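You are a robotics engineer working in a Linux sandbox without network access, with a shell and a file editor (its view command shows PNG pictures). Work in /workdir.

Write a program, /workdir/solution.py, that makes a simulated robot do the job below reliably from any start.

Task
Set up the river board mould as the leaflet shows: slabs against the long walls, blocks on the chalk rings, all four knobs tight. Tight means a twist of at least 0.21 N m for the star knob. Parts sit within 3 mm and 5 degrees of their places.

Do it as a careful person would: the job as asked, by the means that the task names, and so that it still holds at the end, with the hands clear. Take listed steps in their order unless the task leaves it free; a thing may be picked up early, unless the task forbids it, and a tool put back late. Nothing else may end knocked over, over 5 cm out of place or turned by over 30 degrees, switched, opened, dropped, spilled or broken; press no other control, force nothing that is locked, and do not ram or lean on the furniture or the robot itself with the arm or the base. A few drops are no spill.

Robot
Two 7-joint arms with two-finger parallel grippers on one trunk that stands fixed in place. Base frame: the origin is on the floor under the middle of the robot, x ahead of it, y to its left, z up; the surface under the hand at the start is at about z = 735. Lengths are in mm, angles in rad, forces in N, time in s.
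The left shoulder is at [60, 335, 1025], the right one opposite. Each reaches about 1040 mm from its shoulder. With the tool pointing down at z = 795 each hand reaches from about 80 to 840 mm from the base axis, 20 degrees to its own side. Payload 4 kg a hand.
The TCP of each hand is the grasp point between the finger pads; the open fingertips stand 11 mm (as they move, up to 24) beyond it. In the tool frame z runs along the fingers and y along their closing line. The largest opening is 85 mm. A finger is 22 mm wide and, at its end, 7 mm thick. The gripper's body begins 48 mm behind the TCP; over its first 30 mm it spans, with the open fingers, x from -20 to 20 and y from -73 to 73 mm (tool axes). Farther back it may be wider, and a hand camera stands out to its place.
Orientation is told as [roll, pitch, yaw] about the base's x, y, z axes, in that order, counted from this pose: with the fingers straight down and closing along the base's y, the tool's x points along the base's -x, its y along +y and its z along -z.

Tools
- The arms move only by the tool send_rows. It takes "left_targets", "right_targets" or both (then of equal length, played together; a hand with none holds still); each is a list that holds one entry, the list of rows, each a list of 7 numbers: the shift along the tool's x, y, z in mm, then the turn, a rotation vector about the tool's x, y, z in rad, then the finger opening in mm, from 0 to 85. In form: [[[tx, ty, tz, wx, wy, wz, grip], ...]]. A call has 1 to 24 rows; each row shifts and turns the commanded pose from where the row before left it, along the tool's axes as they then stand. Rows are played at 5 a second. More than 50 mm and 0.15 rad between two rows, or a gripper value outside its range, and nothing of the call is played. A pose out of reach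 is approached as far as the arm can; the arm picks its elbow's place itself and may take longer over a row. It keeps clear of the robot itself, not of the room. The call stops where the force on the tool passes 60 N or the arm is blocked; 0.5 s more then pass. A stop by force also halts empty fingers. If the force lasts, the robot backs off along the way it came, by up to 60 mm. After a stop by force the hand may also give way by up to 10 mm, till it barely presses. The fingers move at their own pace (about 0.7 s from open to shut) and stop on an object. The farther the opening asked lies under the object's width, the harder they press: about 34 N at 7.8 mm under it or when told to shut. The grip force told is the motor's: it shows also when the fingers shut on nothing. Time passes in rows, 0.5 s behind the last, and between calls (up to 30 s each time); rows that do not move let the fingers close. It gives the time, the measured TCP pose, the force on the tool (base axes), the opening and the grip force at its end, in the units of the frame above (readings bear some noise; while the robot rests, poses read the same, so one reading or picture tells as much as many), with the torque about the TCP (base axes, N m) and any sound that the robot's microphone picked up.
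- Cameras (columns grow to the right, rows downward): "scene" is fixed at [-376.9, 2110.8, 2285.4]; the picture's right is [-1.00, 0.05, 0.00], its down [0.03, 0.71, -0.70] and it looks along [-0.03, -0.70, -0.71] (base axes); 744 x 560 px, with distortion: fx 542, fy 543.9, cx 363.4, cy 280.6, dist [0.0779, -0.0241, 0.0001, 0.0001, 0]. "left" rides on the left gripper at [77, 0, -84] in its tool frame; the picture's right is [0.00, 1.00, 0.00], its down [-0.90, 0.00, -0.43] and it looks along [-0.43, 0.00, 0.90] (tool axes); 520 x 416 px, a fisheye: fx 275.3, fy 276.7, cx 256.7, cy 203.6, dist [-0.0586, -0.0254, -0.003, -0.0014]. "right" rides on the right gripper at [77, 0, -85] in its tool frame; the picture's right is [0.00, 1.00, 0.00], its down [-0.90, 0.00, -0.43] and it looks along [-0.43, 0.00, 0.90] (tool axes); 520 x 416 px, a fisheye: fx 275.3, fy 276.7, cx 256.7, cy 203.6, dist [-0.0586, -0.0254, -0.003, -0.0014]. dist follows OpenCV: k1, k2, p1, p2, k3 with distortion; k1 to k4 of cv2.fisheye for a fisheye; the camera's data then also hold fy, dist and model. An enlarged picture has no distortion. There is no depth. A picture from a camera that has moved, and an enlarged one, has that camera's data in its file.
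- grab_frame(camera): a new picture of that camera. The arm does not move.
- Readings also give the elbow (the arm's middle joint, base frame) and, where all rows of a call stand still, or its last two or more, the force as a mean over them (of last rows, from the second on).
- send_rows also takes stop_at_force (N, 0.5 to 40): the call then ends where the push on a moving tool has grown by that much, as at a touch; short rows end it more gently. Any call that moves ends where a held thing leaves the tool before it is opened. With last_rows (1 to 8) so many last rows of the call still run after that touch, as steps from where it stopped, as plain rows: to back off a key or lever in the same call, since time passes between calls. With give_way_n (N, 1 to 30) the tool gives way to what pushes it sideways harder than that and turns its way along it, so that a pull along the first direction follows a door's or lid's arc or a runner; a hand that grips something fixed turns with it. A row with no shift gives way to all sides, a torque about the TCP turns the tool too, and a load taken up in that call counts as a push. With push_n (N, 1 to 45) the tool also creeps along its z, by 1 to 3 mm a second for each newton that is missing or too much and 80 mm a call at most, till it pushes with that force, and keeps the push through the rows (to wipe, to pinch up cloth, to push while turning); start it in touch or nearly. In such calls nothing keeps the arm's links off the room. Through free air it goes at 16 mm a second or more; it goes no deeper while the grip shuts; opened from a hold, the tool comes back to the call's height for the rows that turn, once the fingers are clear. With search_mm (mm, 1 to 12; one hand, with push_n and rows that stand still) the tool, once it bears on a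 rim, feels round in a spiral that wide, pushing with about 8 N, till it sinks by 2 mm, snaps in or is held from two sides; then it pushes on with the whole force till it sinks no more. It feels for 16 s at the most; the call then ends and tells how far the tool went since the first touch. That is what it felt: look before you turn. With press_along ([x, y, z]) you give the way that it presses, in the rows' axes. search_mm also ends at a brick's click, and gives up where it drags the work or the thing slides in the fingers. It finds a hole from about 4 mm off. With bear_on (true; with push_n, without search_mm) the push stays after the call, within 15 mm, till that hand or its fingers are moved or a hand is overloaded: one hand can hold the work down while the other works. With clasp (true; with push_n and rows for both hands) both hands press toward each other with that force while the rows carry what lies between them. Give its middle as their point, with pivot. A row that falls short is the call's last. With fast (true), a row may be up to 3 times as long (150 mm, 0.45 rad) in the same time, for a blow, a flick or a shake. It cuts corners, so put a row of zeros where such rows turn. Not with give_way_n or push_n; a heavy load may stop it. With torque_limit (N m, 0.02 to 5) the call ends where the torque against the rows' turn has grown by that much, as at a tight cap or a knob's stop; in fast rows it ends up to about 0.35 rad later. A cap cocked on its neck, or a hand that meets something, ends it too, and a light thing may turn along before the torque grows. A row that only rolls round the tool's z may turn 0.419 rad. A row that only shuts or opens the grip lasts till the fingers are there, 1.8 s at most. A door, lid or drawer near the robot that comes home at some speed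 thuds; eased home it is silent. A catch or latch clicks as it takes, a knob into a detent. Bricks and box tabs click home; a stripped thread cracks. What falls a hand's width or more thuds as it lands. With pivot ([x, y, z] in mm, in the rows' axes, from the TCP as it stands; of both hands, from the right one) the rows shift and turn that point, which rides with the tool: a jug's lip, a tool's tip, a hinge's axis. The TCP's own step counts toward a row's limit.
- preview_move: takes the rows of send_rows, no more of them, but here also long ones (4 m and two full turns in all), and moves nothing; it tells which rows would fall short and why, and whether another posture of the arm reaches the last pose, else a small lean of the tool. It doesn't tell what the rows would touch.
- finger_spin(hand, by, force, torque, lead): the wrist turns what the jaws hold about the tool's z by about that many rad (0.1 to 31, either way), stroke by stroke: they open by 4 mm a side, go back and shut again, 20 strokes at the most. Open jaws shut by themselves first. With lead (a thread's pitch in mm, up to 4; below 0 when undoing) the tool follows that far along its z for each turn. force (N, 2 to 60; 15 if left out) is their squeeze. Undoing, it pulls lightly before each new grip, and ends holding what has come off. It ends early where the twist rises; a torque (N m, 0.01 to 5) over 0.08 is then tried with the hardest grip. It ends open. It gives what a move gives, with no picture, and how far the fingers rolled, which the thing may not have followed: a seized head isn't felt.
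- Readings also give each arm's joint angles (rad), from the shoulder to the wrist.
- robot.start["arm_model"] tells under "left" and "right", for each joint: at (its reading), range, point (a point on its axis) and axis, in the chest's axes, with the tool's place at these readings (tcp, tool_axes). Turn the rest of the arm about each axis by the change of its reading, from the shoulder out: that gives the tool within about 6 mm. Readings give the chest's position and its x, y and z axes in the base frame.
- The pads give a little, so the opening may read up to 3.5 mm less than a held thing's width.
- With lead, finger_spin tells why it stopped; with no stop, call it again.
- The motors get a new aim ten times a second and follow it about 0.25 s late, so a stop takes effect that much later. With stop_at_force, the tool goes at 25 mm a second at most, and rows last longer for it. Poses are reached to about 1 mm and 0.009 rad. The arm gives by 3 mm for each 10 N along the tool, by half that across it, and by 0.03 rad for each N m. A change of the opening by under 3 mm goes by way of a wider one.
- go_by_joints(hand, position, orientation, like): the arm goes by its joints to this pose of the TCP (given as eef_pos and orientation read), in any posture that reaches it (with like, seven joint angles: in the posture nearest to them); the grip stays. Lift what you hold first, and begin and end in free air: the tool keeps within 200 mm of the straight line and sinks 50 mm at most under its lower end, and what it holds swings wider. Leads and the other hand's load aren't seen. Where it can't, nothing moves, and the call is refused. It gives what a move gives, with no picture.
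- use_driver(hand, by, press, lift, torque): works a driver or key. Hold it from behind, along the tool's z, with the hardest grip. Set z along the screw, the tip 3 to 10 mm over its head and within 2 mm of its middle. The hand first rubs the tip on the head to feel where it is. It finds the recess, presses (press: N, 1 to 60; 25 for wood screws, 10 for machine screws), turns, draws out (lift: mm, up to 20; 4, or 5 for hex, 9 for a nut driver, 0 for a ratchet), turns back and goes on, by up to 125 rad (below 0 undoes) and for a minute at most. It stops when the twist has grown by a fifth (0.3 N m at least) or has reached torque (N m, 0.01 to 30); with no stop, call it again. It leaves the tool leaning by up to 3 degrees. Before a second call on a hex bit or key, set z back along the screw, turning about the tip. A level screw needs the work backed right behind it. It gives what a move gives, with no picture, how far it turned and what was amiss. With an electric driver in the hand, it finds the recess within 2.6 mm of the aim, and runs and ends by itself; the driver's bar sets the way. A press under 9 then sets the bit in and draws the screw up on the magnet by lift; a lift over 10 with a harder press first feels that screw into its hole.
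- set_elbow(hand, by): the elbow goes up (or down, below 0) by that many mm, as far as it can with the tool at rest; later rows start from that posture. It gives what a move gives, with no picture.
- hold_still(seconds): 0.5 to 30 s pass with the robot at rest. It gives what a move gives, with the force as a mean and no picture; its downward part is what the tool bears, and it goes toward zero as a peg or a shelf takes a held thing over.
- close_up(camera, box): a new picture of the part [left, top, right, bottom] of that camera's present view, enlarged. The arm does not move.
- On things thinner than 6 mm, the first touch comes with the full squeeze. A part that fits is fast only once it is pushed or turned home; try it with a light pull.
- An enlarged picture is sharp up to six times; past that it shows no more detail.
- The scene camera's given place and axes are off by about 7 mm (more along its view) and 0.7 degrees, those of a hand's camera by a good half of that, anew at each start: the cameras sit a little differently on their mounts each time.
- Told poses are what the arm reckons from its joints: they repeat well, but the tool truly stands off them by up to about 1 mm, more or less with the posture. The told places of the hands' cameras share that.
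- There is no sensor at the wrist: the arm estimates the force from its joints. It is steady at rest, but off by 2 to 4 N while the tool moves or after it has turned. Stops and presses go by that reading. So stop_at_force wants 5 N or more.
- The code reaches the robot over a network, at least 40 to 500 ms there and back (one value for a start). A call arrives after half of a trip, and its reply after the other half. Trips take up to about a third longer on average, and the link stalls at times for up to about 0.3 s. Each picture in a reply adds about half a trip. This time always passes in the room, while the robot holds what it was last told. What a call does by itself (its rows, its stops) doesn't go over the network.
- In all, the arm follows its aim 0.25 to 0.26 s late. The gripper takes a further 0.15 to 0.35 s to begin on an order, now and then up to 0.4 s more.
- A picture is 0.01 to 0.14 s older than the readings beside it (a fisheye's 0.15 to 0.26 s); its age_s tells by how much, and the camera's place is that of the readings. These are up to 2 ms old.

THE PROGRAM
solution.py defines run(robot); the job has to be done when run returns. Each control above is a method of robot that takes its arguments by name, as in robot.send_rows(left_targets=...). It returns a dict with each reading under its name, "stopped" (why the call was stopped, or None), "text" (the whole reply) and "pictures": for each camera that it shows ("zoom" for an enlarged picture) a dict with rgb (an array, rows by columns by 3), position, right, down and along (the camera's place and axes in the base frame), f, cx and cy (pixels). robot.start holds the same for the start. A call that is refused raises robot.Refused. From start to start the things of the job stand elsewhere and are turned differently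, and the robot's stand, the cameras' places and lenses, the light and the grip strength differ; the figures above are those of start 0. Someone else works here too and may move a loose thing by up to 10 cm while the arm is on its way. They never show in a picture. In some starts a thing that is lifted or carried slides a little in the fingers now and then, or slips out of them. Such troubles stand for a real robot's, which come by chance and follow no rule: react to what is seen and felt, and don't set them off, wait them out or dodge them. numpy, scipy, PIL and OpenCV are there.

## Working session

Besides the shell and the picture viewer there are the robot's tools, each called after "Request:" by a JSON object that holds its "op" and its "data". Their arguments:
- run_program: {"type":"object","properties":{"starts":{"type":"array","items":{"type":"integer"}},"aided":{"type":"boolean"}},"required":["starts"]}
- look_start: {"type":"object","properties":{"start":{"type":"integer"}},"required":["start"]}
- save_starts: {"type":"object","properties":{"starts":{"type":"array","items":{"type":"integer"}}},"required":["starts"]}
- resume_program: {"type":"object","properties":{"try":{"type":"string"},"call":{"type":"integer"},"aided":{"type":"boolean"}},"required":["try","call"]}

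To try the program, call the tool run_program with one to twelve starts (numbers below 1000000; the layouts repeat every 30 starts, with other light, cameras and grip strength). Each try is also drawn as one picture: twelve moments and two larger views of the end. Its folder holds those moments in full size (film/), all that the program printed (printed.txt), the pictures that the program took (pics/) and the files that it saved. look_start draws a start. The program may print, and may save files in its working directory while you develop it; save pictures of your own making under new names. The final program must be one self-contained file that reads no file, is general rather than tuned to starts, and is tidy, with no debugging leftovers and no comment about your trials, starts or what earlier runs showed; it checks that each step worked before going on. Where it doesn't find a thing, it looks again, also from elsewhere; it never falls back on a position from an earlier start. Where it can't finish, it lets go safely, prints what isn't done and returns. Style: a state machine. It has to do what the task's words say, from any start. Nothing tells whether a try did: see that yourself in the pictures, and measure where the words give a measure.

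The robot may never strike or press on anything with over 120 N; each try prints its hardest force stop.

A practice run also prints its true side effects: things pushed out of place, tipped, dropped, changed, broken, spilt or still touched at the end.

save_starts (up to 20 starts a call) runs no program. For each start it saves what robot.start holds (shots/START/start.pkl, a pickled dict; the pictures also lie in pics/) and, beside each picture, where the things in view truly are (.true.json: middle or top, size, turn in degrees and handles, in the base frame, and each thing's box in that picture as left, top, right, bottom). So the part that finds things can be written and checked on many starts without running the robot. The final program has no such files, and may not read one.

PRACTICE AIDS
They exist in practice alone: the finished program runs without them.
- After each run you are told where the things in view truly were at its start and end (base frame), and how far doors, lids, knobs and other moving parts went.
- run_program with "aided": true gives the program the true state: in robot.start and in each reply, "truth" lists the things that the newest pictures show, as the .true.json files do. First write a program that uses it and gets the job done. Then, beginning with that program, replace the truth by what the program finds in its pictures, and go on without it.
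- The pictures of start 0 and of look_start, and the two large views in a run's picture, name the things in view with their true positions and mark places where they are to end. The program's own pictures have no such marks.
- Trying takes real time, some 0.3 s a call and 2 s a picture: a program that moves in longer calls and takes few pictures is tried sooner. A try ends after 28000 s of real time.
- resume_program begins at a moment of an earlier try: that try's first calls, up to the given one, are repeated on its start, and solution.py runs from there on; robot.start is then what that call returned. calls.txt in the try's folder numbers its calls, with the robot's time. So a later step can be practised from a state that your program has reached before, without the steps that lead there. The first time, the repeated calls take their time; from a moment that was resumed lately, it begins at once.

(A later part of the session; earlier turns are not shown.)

View /workdir/pics/o0.png

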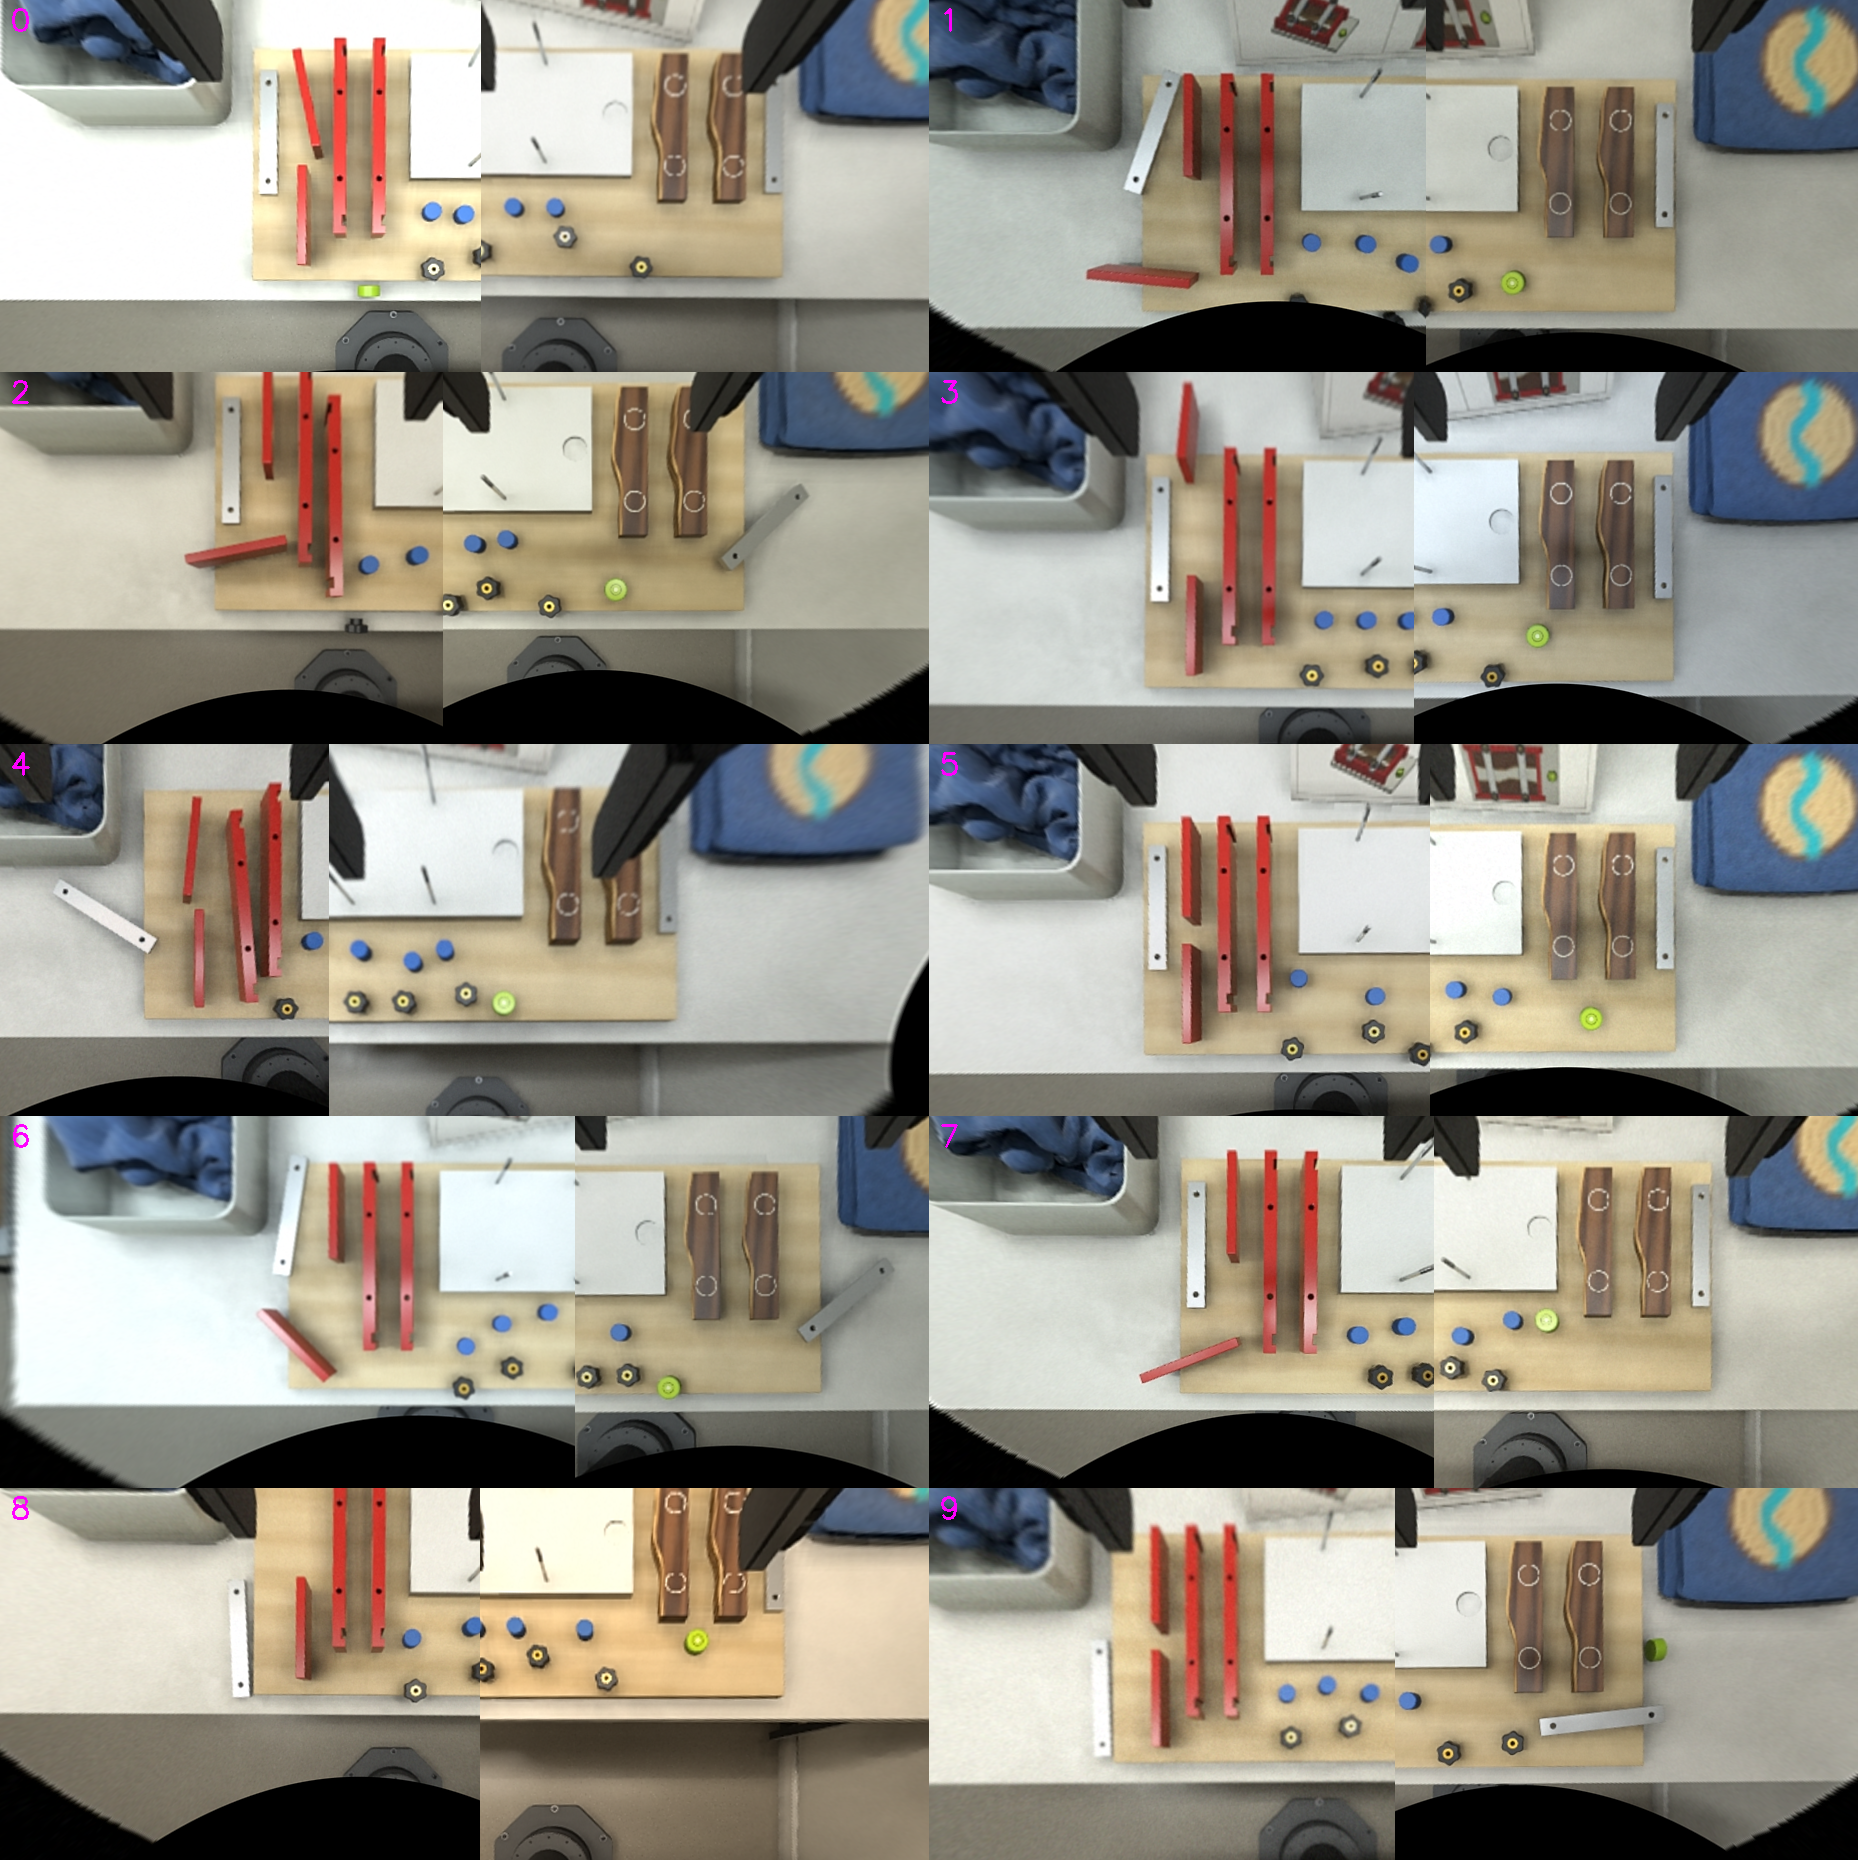

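View /workdir/pics/o10.png

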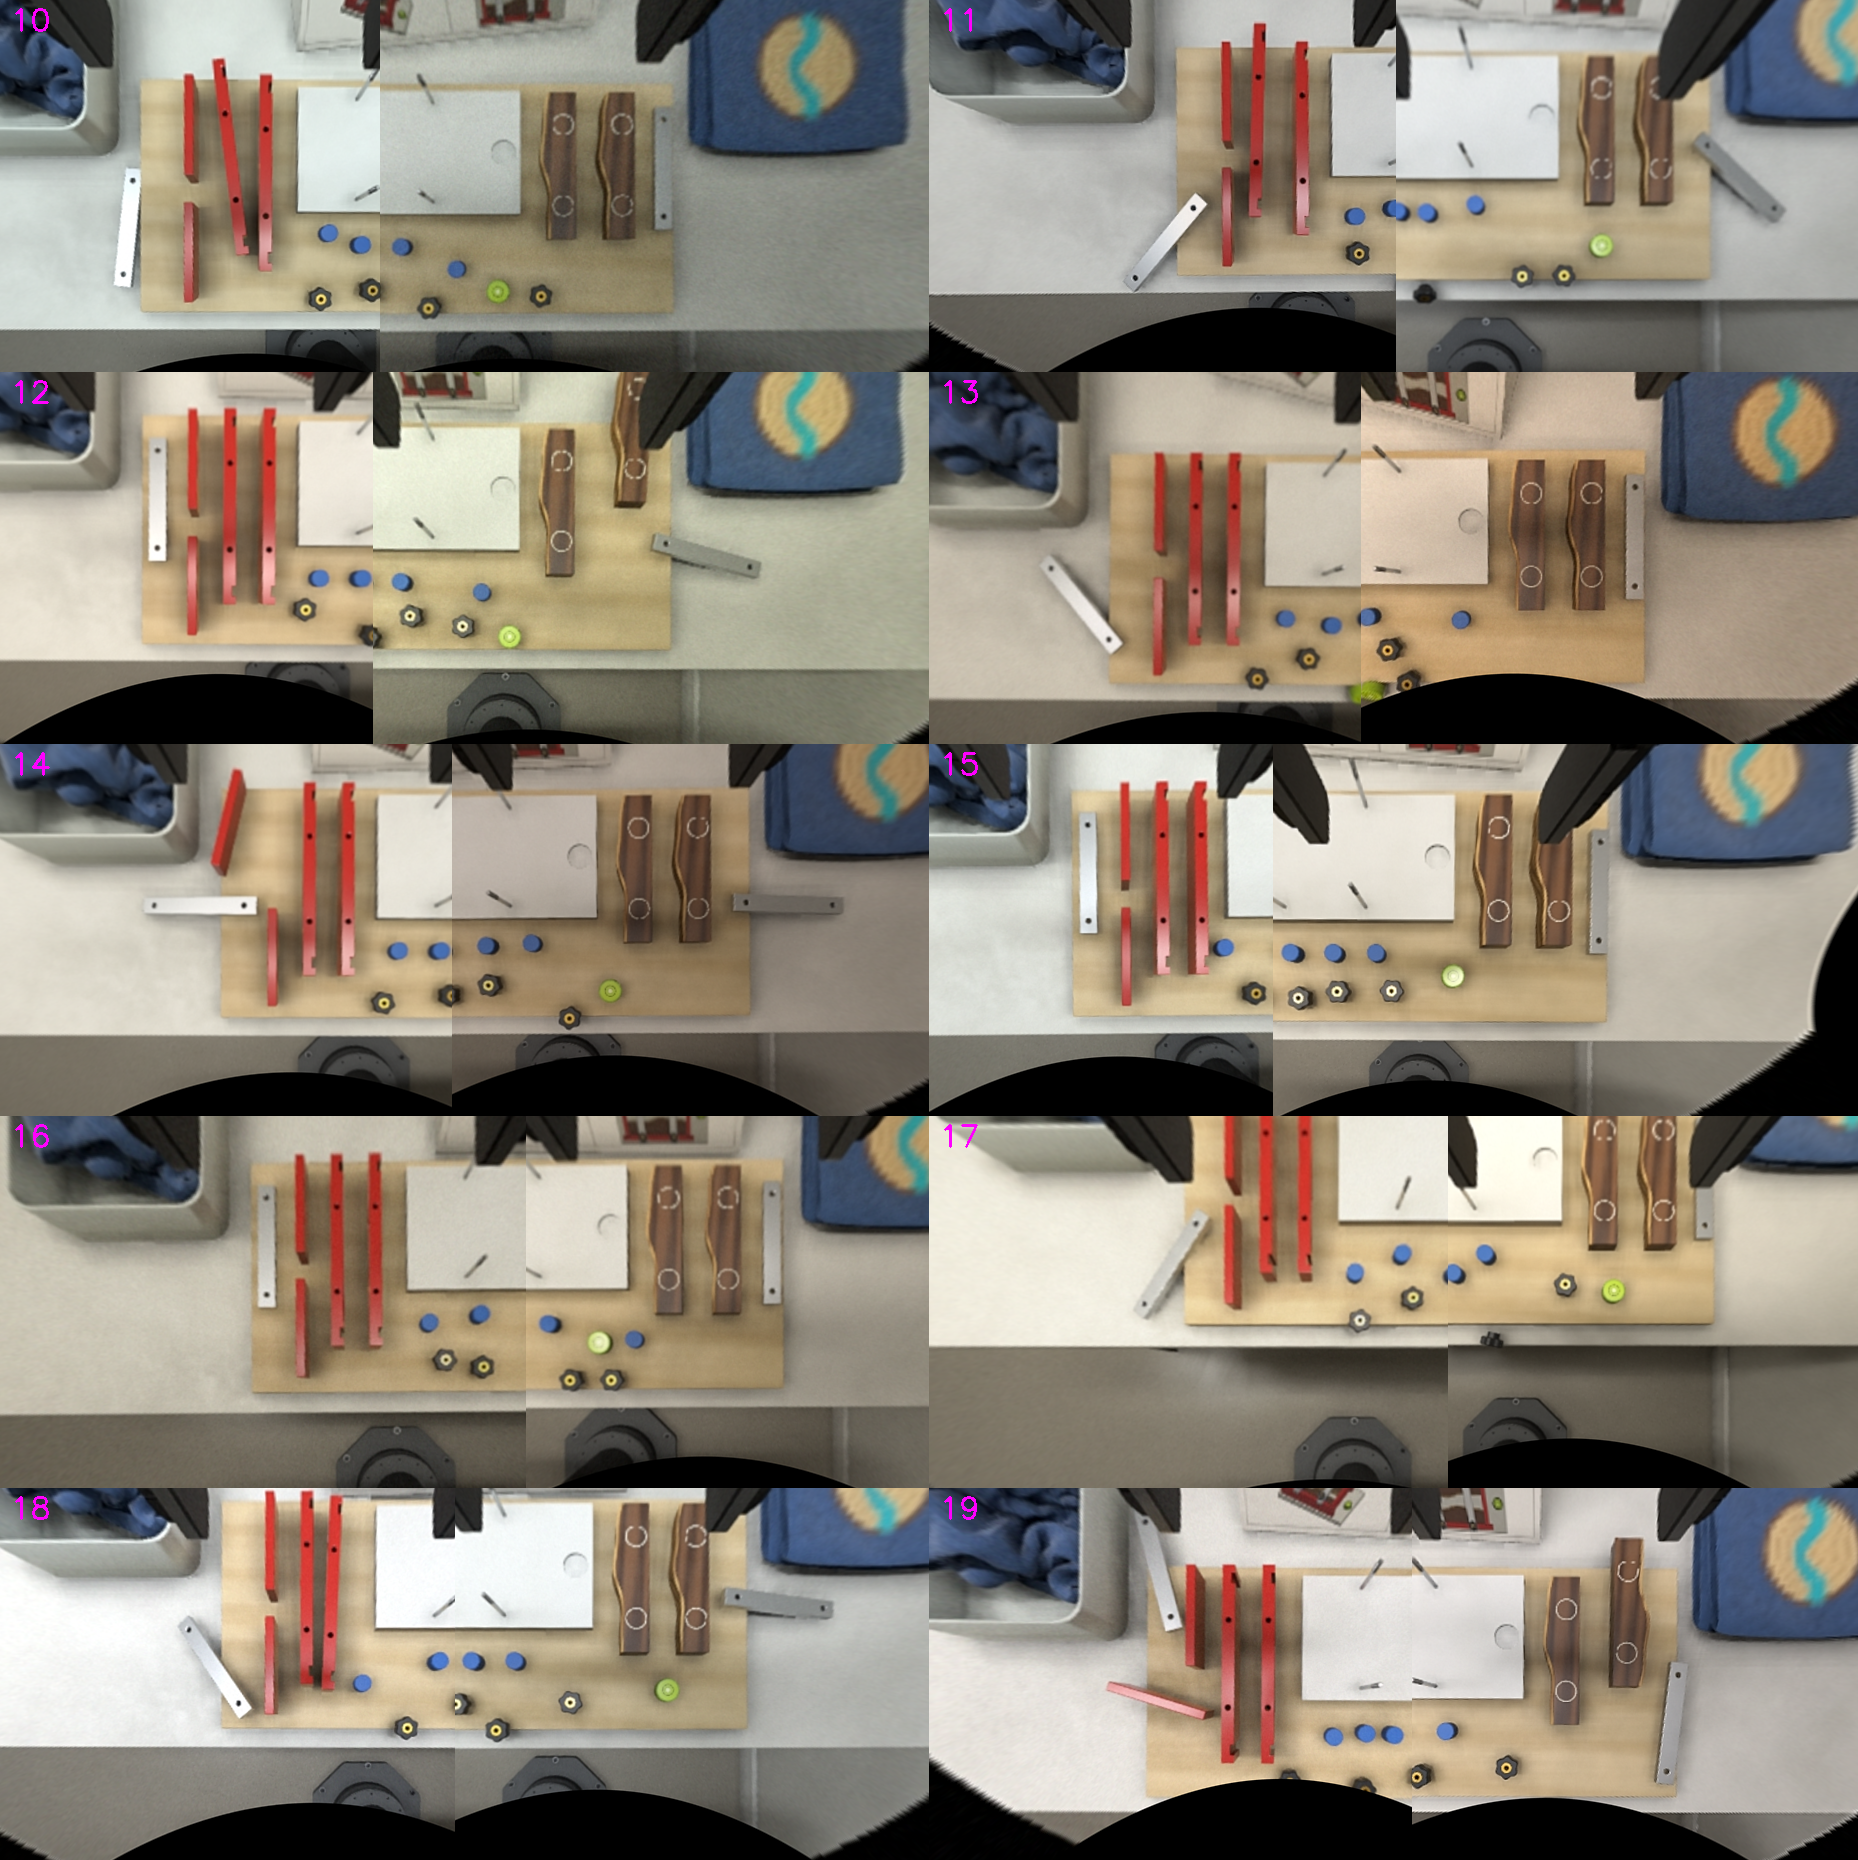

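View /workdir/pics/o20.png

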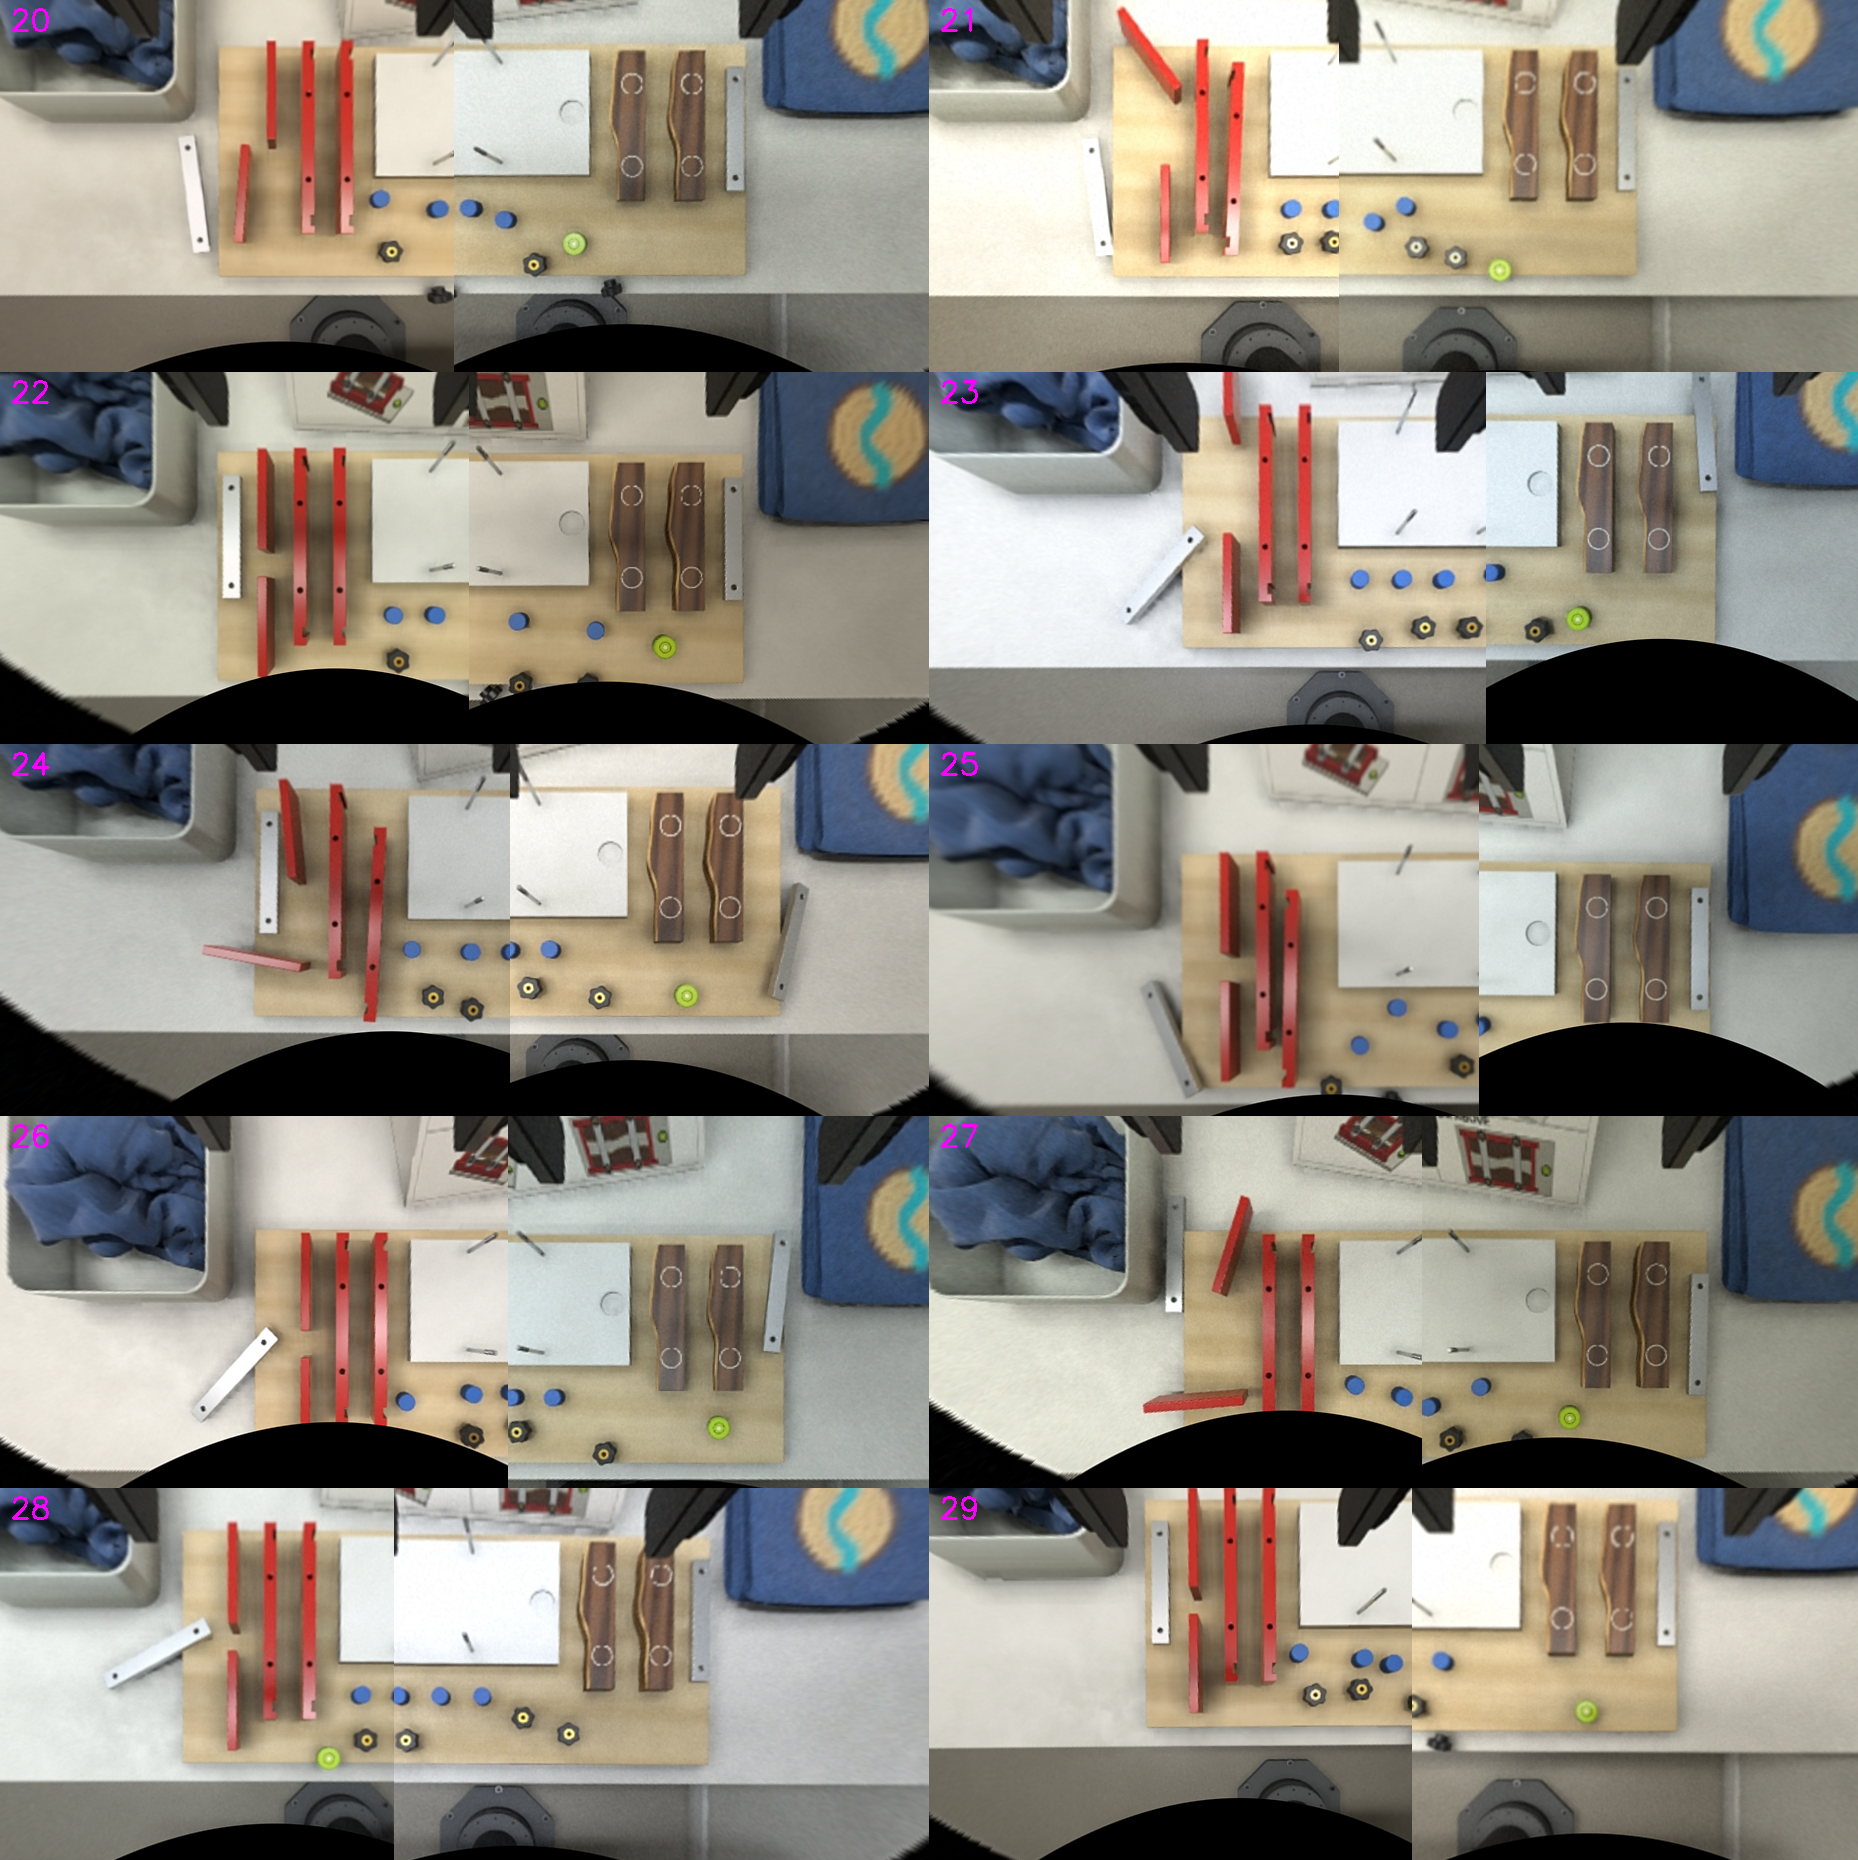

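```bash
cd /workdir; cat > xbase.py <<'E'
import numpy as np, pickle, time
from scipy.spatial.transform import Rotation as Rot
np.set_printoptions(precision=3,suppress=True,linewidth=200)
R0=np.diag([-1.,1,-1])
def RZ(d): return Rot.from_euler('z',d,degrees=True).as_matrix()
def RY(d): return Rot.from_euler('y',d,degrees=True).as_matrix()
def RX(d): return Rot.from_euler('x',d,degrees=True).as_matrix()
class X:
    def __init__(s,robot):
        s.robot=robot;s.r=robot.start;s.g={h:min(85,s.r[h+'_finger_gap']) for h in('left','right')};s.log=[]
    def pose(s,h):
        r=s.r
        return np.array(r[h+'_eef_pos']), Rot.from_euler('xyz',r[h+'_orientation']).as_matrix()@R0
    def rows(s,h,rows,**kw):
        for i in range(0,len(rows),24):
            s.r=s.robot.send_rows(**{h+'_targets':[[list(map(float,x)) for x in rows[i:i+24]]]},**kw)
            if s.r['stopped']: print('STOPPED',s.r['stopped']);break
        return s.r
    def show(s,h,tag=''):
        r=s.r;print(tag,r['time'],h,r[h+'_eef_pos'],r[h+'_orientation'],'F',r[h+'_force'],'M',r[h+'_moment'],'gap',r[h+'_finger_gap'],r[h+'_grasp_force'],'q',r[h+'_joint angles'],[l for l in r['text'].split('\n') if not l.startswith(('time','left_','right_','chest'))])
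    def move(s,h,p,R=None,g=None,step=40,**kw):
        p0,Ra=s.pose(h);p=np.array(p,float)
        if R is None:R=Ra
        if g is not None:s.g[h]=g
        w=Rot.from_matrix(Ra.T@R).as_rotvec()
        n=int(max(np.linalg.norm(p-p0)/step,np.linalg.norm(w)/0.14))+1
        rows=[];Rc=Ra
        for i in range(n):
            rows.append([*(Rc.T@(p-p0)/n),*(w/n),s.g[h]]); Rc=Rc@Rot.from_rotvec(w/n).as_matrix()
        s.rows(h,rows,**kw); s.show(h,'move'+str(p))
    def grip(s,h,g):
        s.g[h]=g;s.rows(h,[[0,0,0,0,0,0,g]]);s.show(h,'grip')
    def pic(s,h,tag,box=None):
        f=s.robot.close_up(camera=h,box=[int(b) for b in box]) if box is not None else s.robot.grab_frame(camera=h)
        c=list(f['pictures'].values())[0]
        s.log.append(dict(tag=tag,hand=h,cam=c,pose=s.pose(h),gap=s.r[h+'_finger_gap'],q=s.r[h+'_joint angles'],box=box,keys=list(f)))
        return c
    def save(s): pickle.dump(s.log,open('log.pkl','wb'))
E
cat xbase.py > solution.py; cat >> solution.py <<'E'
def run(robot):
    x=X(robot);t0=time.time()
    x.move('left',[430,300,1000],RZ(20)@R0)
    h='right'
    c=np.array([520,-10,0.])
    for yaw in (0,-60,-120,-180,-240,-300):
        x.move(h,[500,-10,960],RZ(yaw)@R0)
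        x.rows(h,[[0,0,0,0,0,0,85]]);x.show(h,'rest')
        x.pic(h,f'yaw{yaw}')
        x.pic(h,f'yawz{yaw}',[130,30,390,290])
    print(time.time()-t0)
    for yaw in (-200,-100): x.move(h,[500,-10,960],RZ(yaw)@R0)
    for i in range(4):
        x.rows(h,[[0,0,0,0,0,0,85]]);x.show(h,'rest')
    for i in range(6):
        x.rows(h,[[0.3,0,0,0,0,0.002,85]]);x.show(h,'small')
    for i in range(3):
        x.move(h,[520,-20,950],RZ(-90)@R0)
    print(time.time()-t0)
    for p,yaw in (([560,-250,880],0),([560,-340,880],0),([420,-40,870],0),([420,-250,870],0),([520,-120,890],0),([540,0,900],0)):
        x.move(h,p,RZ(yaw)@R0); x.pic(h,'f'); x.pic(h,'z',[140,10,380,250])
    for g in (60,40,20,0):
        x.grip(h,g);x.pic(h,'g%d'%g)
    x.move(h,[450,-250,1000],R0,85)
    h='left'
    for p,yaw in (([520,200,900],20),([520,200,900],90),([460,175,850],90),([400,175,850],90)):
        x.move(h,p,RZ(yaw)@R0); x.pic(h,'f'); x.pic(h,'z',[140,60,380,300])
    print(time.time()-t0)
    x.save()
E
```

```text
(no output)
```

Request:
{"op": "run_program", "data": {"starts": [5]}}

```text
start 5: the program ran to its end; ended at 71 s after 79 calls; force stops 0; side effects: none; picture: runs/005_start5/film.png
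truly, at the start (base frame, mm): long mould wall middle [490.0, 175.0, 773.0], turned -180.0 degrees; short mould wall middle [389.0, 273.0, 773.0], turned 0.0 degrees; live-edge walnut slab middle [510.0, -232.0, 764.0], turned 0.0 degrees; clamp bar middle [510.0, 325.0, 758.0], turned 0.0 degrees; long mould wall middle [490.0, 225.0, 773.0], turned -180.0 degrees; short mould wall middle [551.0, 273.0, 773.0], turned 0.0 degrees; live-edge walnut slab middle [510.0, -312.0, 764.0], turned 0.0 degrees; clamp bar middle [510.0, -381.0, 758.0], turned 0.0 degrees; hold-down block middle [411.0, 130.0, 762.0], turned -32.0 degrees; hold-down block middle [386.0, 25.0, 762.0], turned -11.0 degrees; hold-down block middle [396.0, -87.0, 762.0], turned 69.0 degrees; hold-down block middle [386.0, -152.0, 762.0], turned 127.0 degrees; round spirit level middle [355.0, -276.0, 760.0], turned 63.0 degrees; star knob middle [315.0, 139.0, 763.0], turned 76.0 degrees; star knob middle [338.0, 29.0, 763.0], turned -90.0 degrees; star knob middle [307.0, -36.0, 763.0], turned 102.0 degrees
truly, at the end (base frame, mm): long mould wall middle [490.0, 175.0, 773.0], turned -180.0 degrees; short mould wall middle [389.0, 273.0, 773.0], turned 0.0 degrees; live-edge walnut slab middle [510.0, -232.0, 764.0], turned 0.0 degrees; clamp bar middle [510.0, 325.0, 758.0], turned 0.0 degrees; long mould wall middle [490.0, 225.0, 773.0], turned -180.0 degrees; short mould wall middle [551.0, 273.0, 773.0], turned 0.0 degrees; live-edge walnut slab middle [510.0, -312.0, 764.0], turned 0.0 degrees; clamp bar middle [510.0, -381.0, 758.0], turned 0.0 degrees; hold-down block middle [411.0, 130.0, 762.0], turned -32.0 degrees; hold-down block middle [386.0, 25.0, 762.0], turned -11.0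 degrees; hold-down block middle [396.0, -87.0, 762.0], turned 69.0 degrees; hold-down block middle [386.0, -152.0, 762.0], turned 127.0 degrees; round spirit level middle [355.0, -276.0, 760.0], turned 63.0 degrees; star knob middle [315.0, 139.0, 763.0], turned 76.0 degrees; star knob middle [338.0, 29.0, 763.0], turned -90.0 degrees; star knob middle [307.0, -36.0, 763.0], turned 102.0 degrees
t joints allow a turn about the tool's z of: [6.283, -1.222]"]
move[540.   0. 900.] 54.2 right [539.4, 0.7, 899.8] [0.004, 0.002, -0.003] F [1.2, 1.0, 0.3] M [-0.08, 0.08, 0.01] gap 85.2 0.1 q [0.223, 0.922, -0.853, 1.173, 0.665, 1.319, 2.115] ["right joints allow a turn about the tool's z of: [6.109, -1.047]"]
grip 56.5 right [539.6, 0.2, 899.8] [0.004, 0.0, -0.003] F [0.5, 1.4, 1.2] M [-0.11, 0.12, 0.11] gap 60.0 0.1 q [0.222, 0.92, -0.855, 1.175, 0.665, 1.318, 2.115] ["right joints allow a turn about the tool's z of: [6.109, -1.047]"]
grip 57.9 right [539.9, 0.1, 899.9] [0.004, 0.0, -0.003] F [0.6, 1.5, 1.0] M [-0.12, 0.16, 0.14] gap 40.1 0.1 q [0.222, 0.92, -0.855, 1.175, 0.665, 1.318, 2.115] ["right joints allow a turn about the tool's z of: [6.109, -1.047]"]
grip 59.5 right [539.8, 0.1, 899.9] [0.004, 0.0, -0.003] F [0.5, 1.4, 1.3] M [-0.1, 0.18, 0.15] gap 19.9 0.1 q [0.222, 0.92, -0.855, 1.175, 0.665, 1.318, 2.115] ["right joints allow a turn about the tool's z of: [6.109, -1.047]"]
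grip 60.8 right [539.9, 0.1, 899.9] [0.004, 0.0, -0.003] F [0.7, 1.5, 1.1] M [-0.12, 0.17, 0.13] gap 0.0 19.4 q [0.222, 0.92, -0.855, 1.175, 0.665, 1.318, 2.115] ["right joints allow a turn about the tool's z of: [6.109, -1.047]"]
move[ 450. -250. 1000.] 63.1 right [450.8, -250.2, 1001.0] [0.0, -0.002, 0.0] F [1.4, 1.8, -1.0] M [-0.26, 0.34, 0.08] gap 85.2 0.0 q [-0.562, 0.482, -1.126, 1.681, 0.452, 1.271, 2.485] ["right joints allow a turn about the tool's z of: [6.109, -1.222]"]
move[520. 200. 900.] 64.9 left [519.9, 200.0, 899.5] [0.003, 0.003, 0.347] F [0.5, 0.7, 1.6] M [0.03, 0.19, 0.27] gap 85.2 0.0 q [-0.068, 0.614, -0.543, 1.602, 0.354, 1.03, 2.215] ["left joints allow a turn about the tool's z of: [1.396, -6.283]"]
move[520. 200. 900.] 67.5 left [519.6, 199.9, 900.4] [0.003, 0.001, 1.576] F [-1.9, 0.1, 2.2] M [0.15, 0.08, 0.27] gap 85.2 0.1 q [0.119, 0.56, -0.234, 1.611, 0.145, 0.991, 1.166] ["left joints allow a turn about the tool's z of: [2.618, -5.236]"]
move[460. 175. 850.] 69.1 left [460.4, 175.5, 849.5] [-0.003, 0.002, 1.572] F [1.0, -0.3, 2.9] M [0.24, 0.47, 0.44] gap 85.2 0.0 q [0.204, 0.545, -0.229, 1.852, 0.171, 0.759, 1.044] ["left joints allow a turn about the tool's z of: [2.967, -5.236]"]
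move[400. 175. 850.] 70.4 left [400.2, 175.2, 850.7] [0.0, 0.0, 1.574] F [1.4, -0.7, 0.1] M [0.28, 0.4, 0.45] gap 85.2 0.0 q [0.243, 0.452, -0.243, 2.026, 0.168, 0.681, 0.976] ["left joints allow a turn about the tool's z of: [3.142, -5.411]"]
108.82764792442322
```

```bash
cd /workdir; cut -c1-118 runs/005_start5/printed.txt | head -40; ls runs/005_start5; python3 -c "
import pickle,numpy as np
from PIL import Image
L=pickle.load(open('runs/005_start5/log.pkl','rb'))
for i,l in enumerate(L): print(i,l['tag'],round(l['cam']['f']),end='; ')
print(L[1]['keys'])
def sheet(ix,name,w=3):
    W=Image.new('RGB',(520*w,520*((len(ix)+w-1)//w)))
    for k,i in enumerate(ix): W.paste(Image.fromarray(L[i]['cam']['rgb']),(k%w*520,k//w*520))
    W.save(name)
sheet([13,17,19,21,22,26,31,33,35],'pics/a.png')
"
```

```text
move[ 430.  300. 1000.] 1.6 left [429.9, 300.2, 999.9] [-0.005, -0.002, 0.345] F [1.3, -1.3, 1.2] M [0.36, 0.26, 0.04]
move[500. -10. 960.] 4.3 right [500.2, -11.3, 960.5] [0.002, -0.002, 0.0] F [-0.1, 2.9, 1.4] M [-0.39, -0.04, 0.11] ga
rest 5.9 right [500.7, -10.1, 960.4] [0.002, -0.002, 0.002] F [1.2, 2.8, 1.8] M [-0.41, 0.08, 0.14] gap 85.2 0.1 q [0.
move[500. -10. 960.] 8.4 right [499.7, -9.9, 960.3] [-0.004, -0.002, -1.054] F [3.4, 2.2, 1.1] M [-0.1, 0.69, 0.08] ga
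rest 9.2 right [499.5, -9.9, 959.8] [-0.004, -0.002, -1.051] F [4.2, 2.1, 0.9] M [-0.07, 0.83, 0.02] gap 85.2 0.1 q [0
move[500. -10. 960.] 11.7 right [500.0, -9.0, 959.9] [0.0, 0.002, -2.098] F [4.9, 3.4, 0.4] M [0.11, 0.68, -0.08] gap 
rest 12.4 right [500.0, -9.2, 959.9] [0.0, 0.002, -2.094] F [4.4, 3.5, 0.4] M [0.09, 0.65, -0.11] gap 85.2 0.0 q [0.40
move[500. -10. 960.] 14.9 right [500.1, -10.4, 959.6] [0.001, 0.0, 3.14] F [4.1, 2.7, 1.7] M [0.01, 0.73, 0.03] gap 85
rest 15.8 right [500.6, -10.7, 959.9] [0.003, 0.0, -3.14] F [4.3, 2.0, 1.1] M [0.21, 0.7, 0.03] gap 85.2 0.0 q [0.539,
move[500. -10. 960.] 18.2 right [499.8, -9.6, 960.1] [-0.004, -0.003, 2.094] F [4.1, 3.2, -1.3] M [-0.04, 0.72, 0.06] 
rest 19.0 right [499.9, -9.8, 959.8] [-0.004, -0.002, 2.096] F [4.1, 2.5, -1.2] M [0.04, 0.66, 0.03] gap 85.2 0.1 q [0
move[500. -10. 960.] 21.5 right [499.4, -9.7, 959.8] [0.0, 0.002, 1.045] F [1.2, 2.2, -0.5] M [-0.16, 0.28, -0.19] gap
rest 22.3 right [499.6, -9.9, 959.8] [0.0, 0.002, 1.047] F [1.3, 2.2, -0.2] M [-0.12, 0.35, -0.14] gap 85.2 0.0 q [0.8
37.45439076423645
move[500. -10. 960.] 25.8 right [499.8, -9.7, 959.8] [0.0, 0.0, 2.793] F [4.8, 1.8, 0.4] M [0.17, 0.85, -0.24] gap 85.
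move[500. -10. 960.] 29.0 right [499.5, -9.6, 959.6] [0.0, -0.003, -1.747] F [3.5, 3.3, -1.2] M [-0.07, 0.48, -0.1] ga
rest 29.8 right [499.6, -9.5, 959.4] [0.0, -0.004, -1.75] F [3.4, 3.5, -1.2] M [-0.09, 0.45, -0.12] gap 85.2 0.1 q [0.
rest 30.6 right [499.6, -9.5, 959.5] [0.0, -0.004, -1.75] F [3.4, 3.7, -1.2] M [-0.15, 0.48, -0.14] gap 85.2 0.1 q [0.
rest 31.4 right [499.6, -9.5, 959.5] [0.0, -0.004, -1.75] F [3.3, 3.6, -1.3] M [-0.11, 0.43, -0.12] gap 85.2 0.0 q [0.
rest 32.2 right [499.6, -9.5, 959.5] [0.0, -0.004, -1.75] F [3.2, 4.0, -1.5] M [-0.21, 0.42, -0.09] gap 85.2 0.1 q [0.
small 33.0 right [499.6, -9.5, 959.5] [0.0, -0.004, -1.75] F [3.2, 4.0, -1.6] M [-0.21, 0.42, -0.12] gap 85.2 0.0 q [0
small 33.8 right [499.6, -9.5, 959.5] [0.0, -0.004, -1.75] F [3.6, 4.0, -1.5] M [-0.18, 0.48, -0.12] gap 85.2 0.1 q [0
small 34.6 right [499.6, -9.5, 959.5] [0.0, -0.004, -1.75] F [3.6, 4.0, -1.6] M [-0.18, 0.45, -0.1] gap 85.2 0.1 q [0.
small 35.4 right [500.0, -8.5, 959.7] [0.0, -0.004, -1.75] F [3.5, 3.5, -1.1] M [-0.19, 0.5, -0.2] gap 85.2 0.0 q [0.3
small 36.1 right [500.0, -8.5, 959.5] [0.0, -0.003, -1.759] F [4.4, 3.4, -0.3] M [-0.18, 0.61, -0.3] gap 85.2 0.1 q [0
small 36.9 right [500.0, -8.5, 959.6] [0.0, -0.003, -1.759] F [4.3, 3.7, -0.2] M [-0.23, 0.63, -0.28] gap 85.2 0.0 q [
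move[520. -20. 950.] 37.9 right [520.1, -19.8, 949.7] [-0.003, 0.005, -1.572] F [2.8, 2.5, 1.4] M [0.08, 0.36, 0.05] g
move[520. -20. 950.] 38.8 right [520.4, -20.0, 950.5] [0.005, 0.001, -1.574] F [3.7, 2.4, 0.6] M [0.13, 0.38, 0.11] ga
move[520. -20. 950.] 39.6 right [519.3, -20.1, 949.8] [-0.005, -0.003, -1.564] F [4.0, 3.3, 1.1] M [0.07, 0.45, 0.01] 
55.508413314819336
move[ 560. -250.  880.] 42.6 right [558.9, -250.1, 879.6] [0.005, 0.0, -0.002] F [1.8, 2.8, -0.8] M [-0.32, 0.06, 0.01
move[ 560. -340.  880.] 44.1 right [560.0, -340.2, 881.2] [-0.001, 0.0, -0.002] F [-0.2, 2.7, -0.6] M [-0.44, -0.2, 0.
move[420. -40. 870.] 46.9 right [419.7, -40.0, 868.2] [-0.009, 0.002, -0.003] F [-0.3, 0.8, -1.3] M [-0.11, -0.14, 0.1
move[ 420. -250.  870.] 49.7 right [421.5, -249.8, 869.4] [0.0, -0.003, 0.007] F [0.6, 1.5, 0.7] M [-0.24, 0.06, 0.27]
move[ 520. -120.  890.] 52.3 right [520.3, -121.4, 890.7] [0.005, -0.003, -0.003] F [1.6, 1.6, 0.0] M [-0.06, 0.0, -0.
move[540.   0. 900.] 54.2 right [539.4, 0.7, 899.8] [0.004, 0.002, -0.003] F [1.2, 1.0, 0.3] M [-0.08, 0.08, 0.01] gap
grip 56.5 right [539.6, 0.2, 899.8] [0.004, 0.0, -0.003] F [0.5, 1.4, 1.2] M [-0.11, 0.12, 0.11] gap 60.0 0.1 q [0.222
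grip 57.9 right [539.9, 0.1, 899.9] [0.004, 0.0, -0.003] F [0.6, 1.5, 1.0] M [-0.12, 0.16, 0.14] gap 40.1 0.1 q [0.222
grip 59.5 right [539.8, 0.1, 899.9] [0.004, 0.0, -0.003] F [0.5, 1.4, 1.3] M [-0.1, 0.18, 0.15] gap 19.9 0.1 q [0.222,
grip 60.8 right [539.9, 0.1, 899.9] [0.004, 0.0, -0.003] F [0.7, 1.5, 1.1] M [-0.12, 0.17, 0.13] gap 0.0 19.4 q [0.222
calls.txt
film
film.png
log.pkl
pics
printed.txt
solution.py
0 yaw0 275; 1 yawz0 395; 2 yaw-60 275; 3 yawz-60 395; 4 yaw-120 275; 5 yawz-120 395; 6 yaw-180 275; 7 yawz-180 395; 8 yaw-240 275; 9 yawz-240 395; 10 yaw-300 275; 11 yawz-300 395; 12 f 275; 13 z 407; 14 f 275; 15 z 407; 16 f 275; 17 z 407; 18 f 275; 19 z 407; 20 f 275; 21 z 407; 22 f 275; 23 z 407; 24 g60 275; 25 g40 275; 26 g20 275; 27 g0 275; 28 f 275; 29 z 477; 30 f 275; 31 z 477; 32 f 275; 33 z 477; 34 f 275; 35 z 477; ['stopped', 'text', '1.44 times; it has an f, cx and cy of its own', 'pictures']
```

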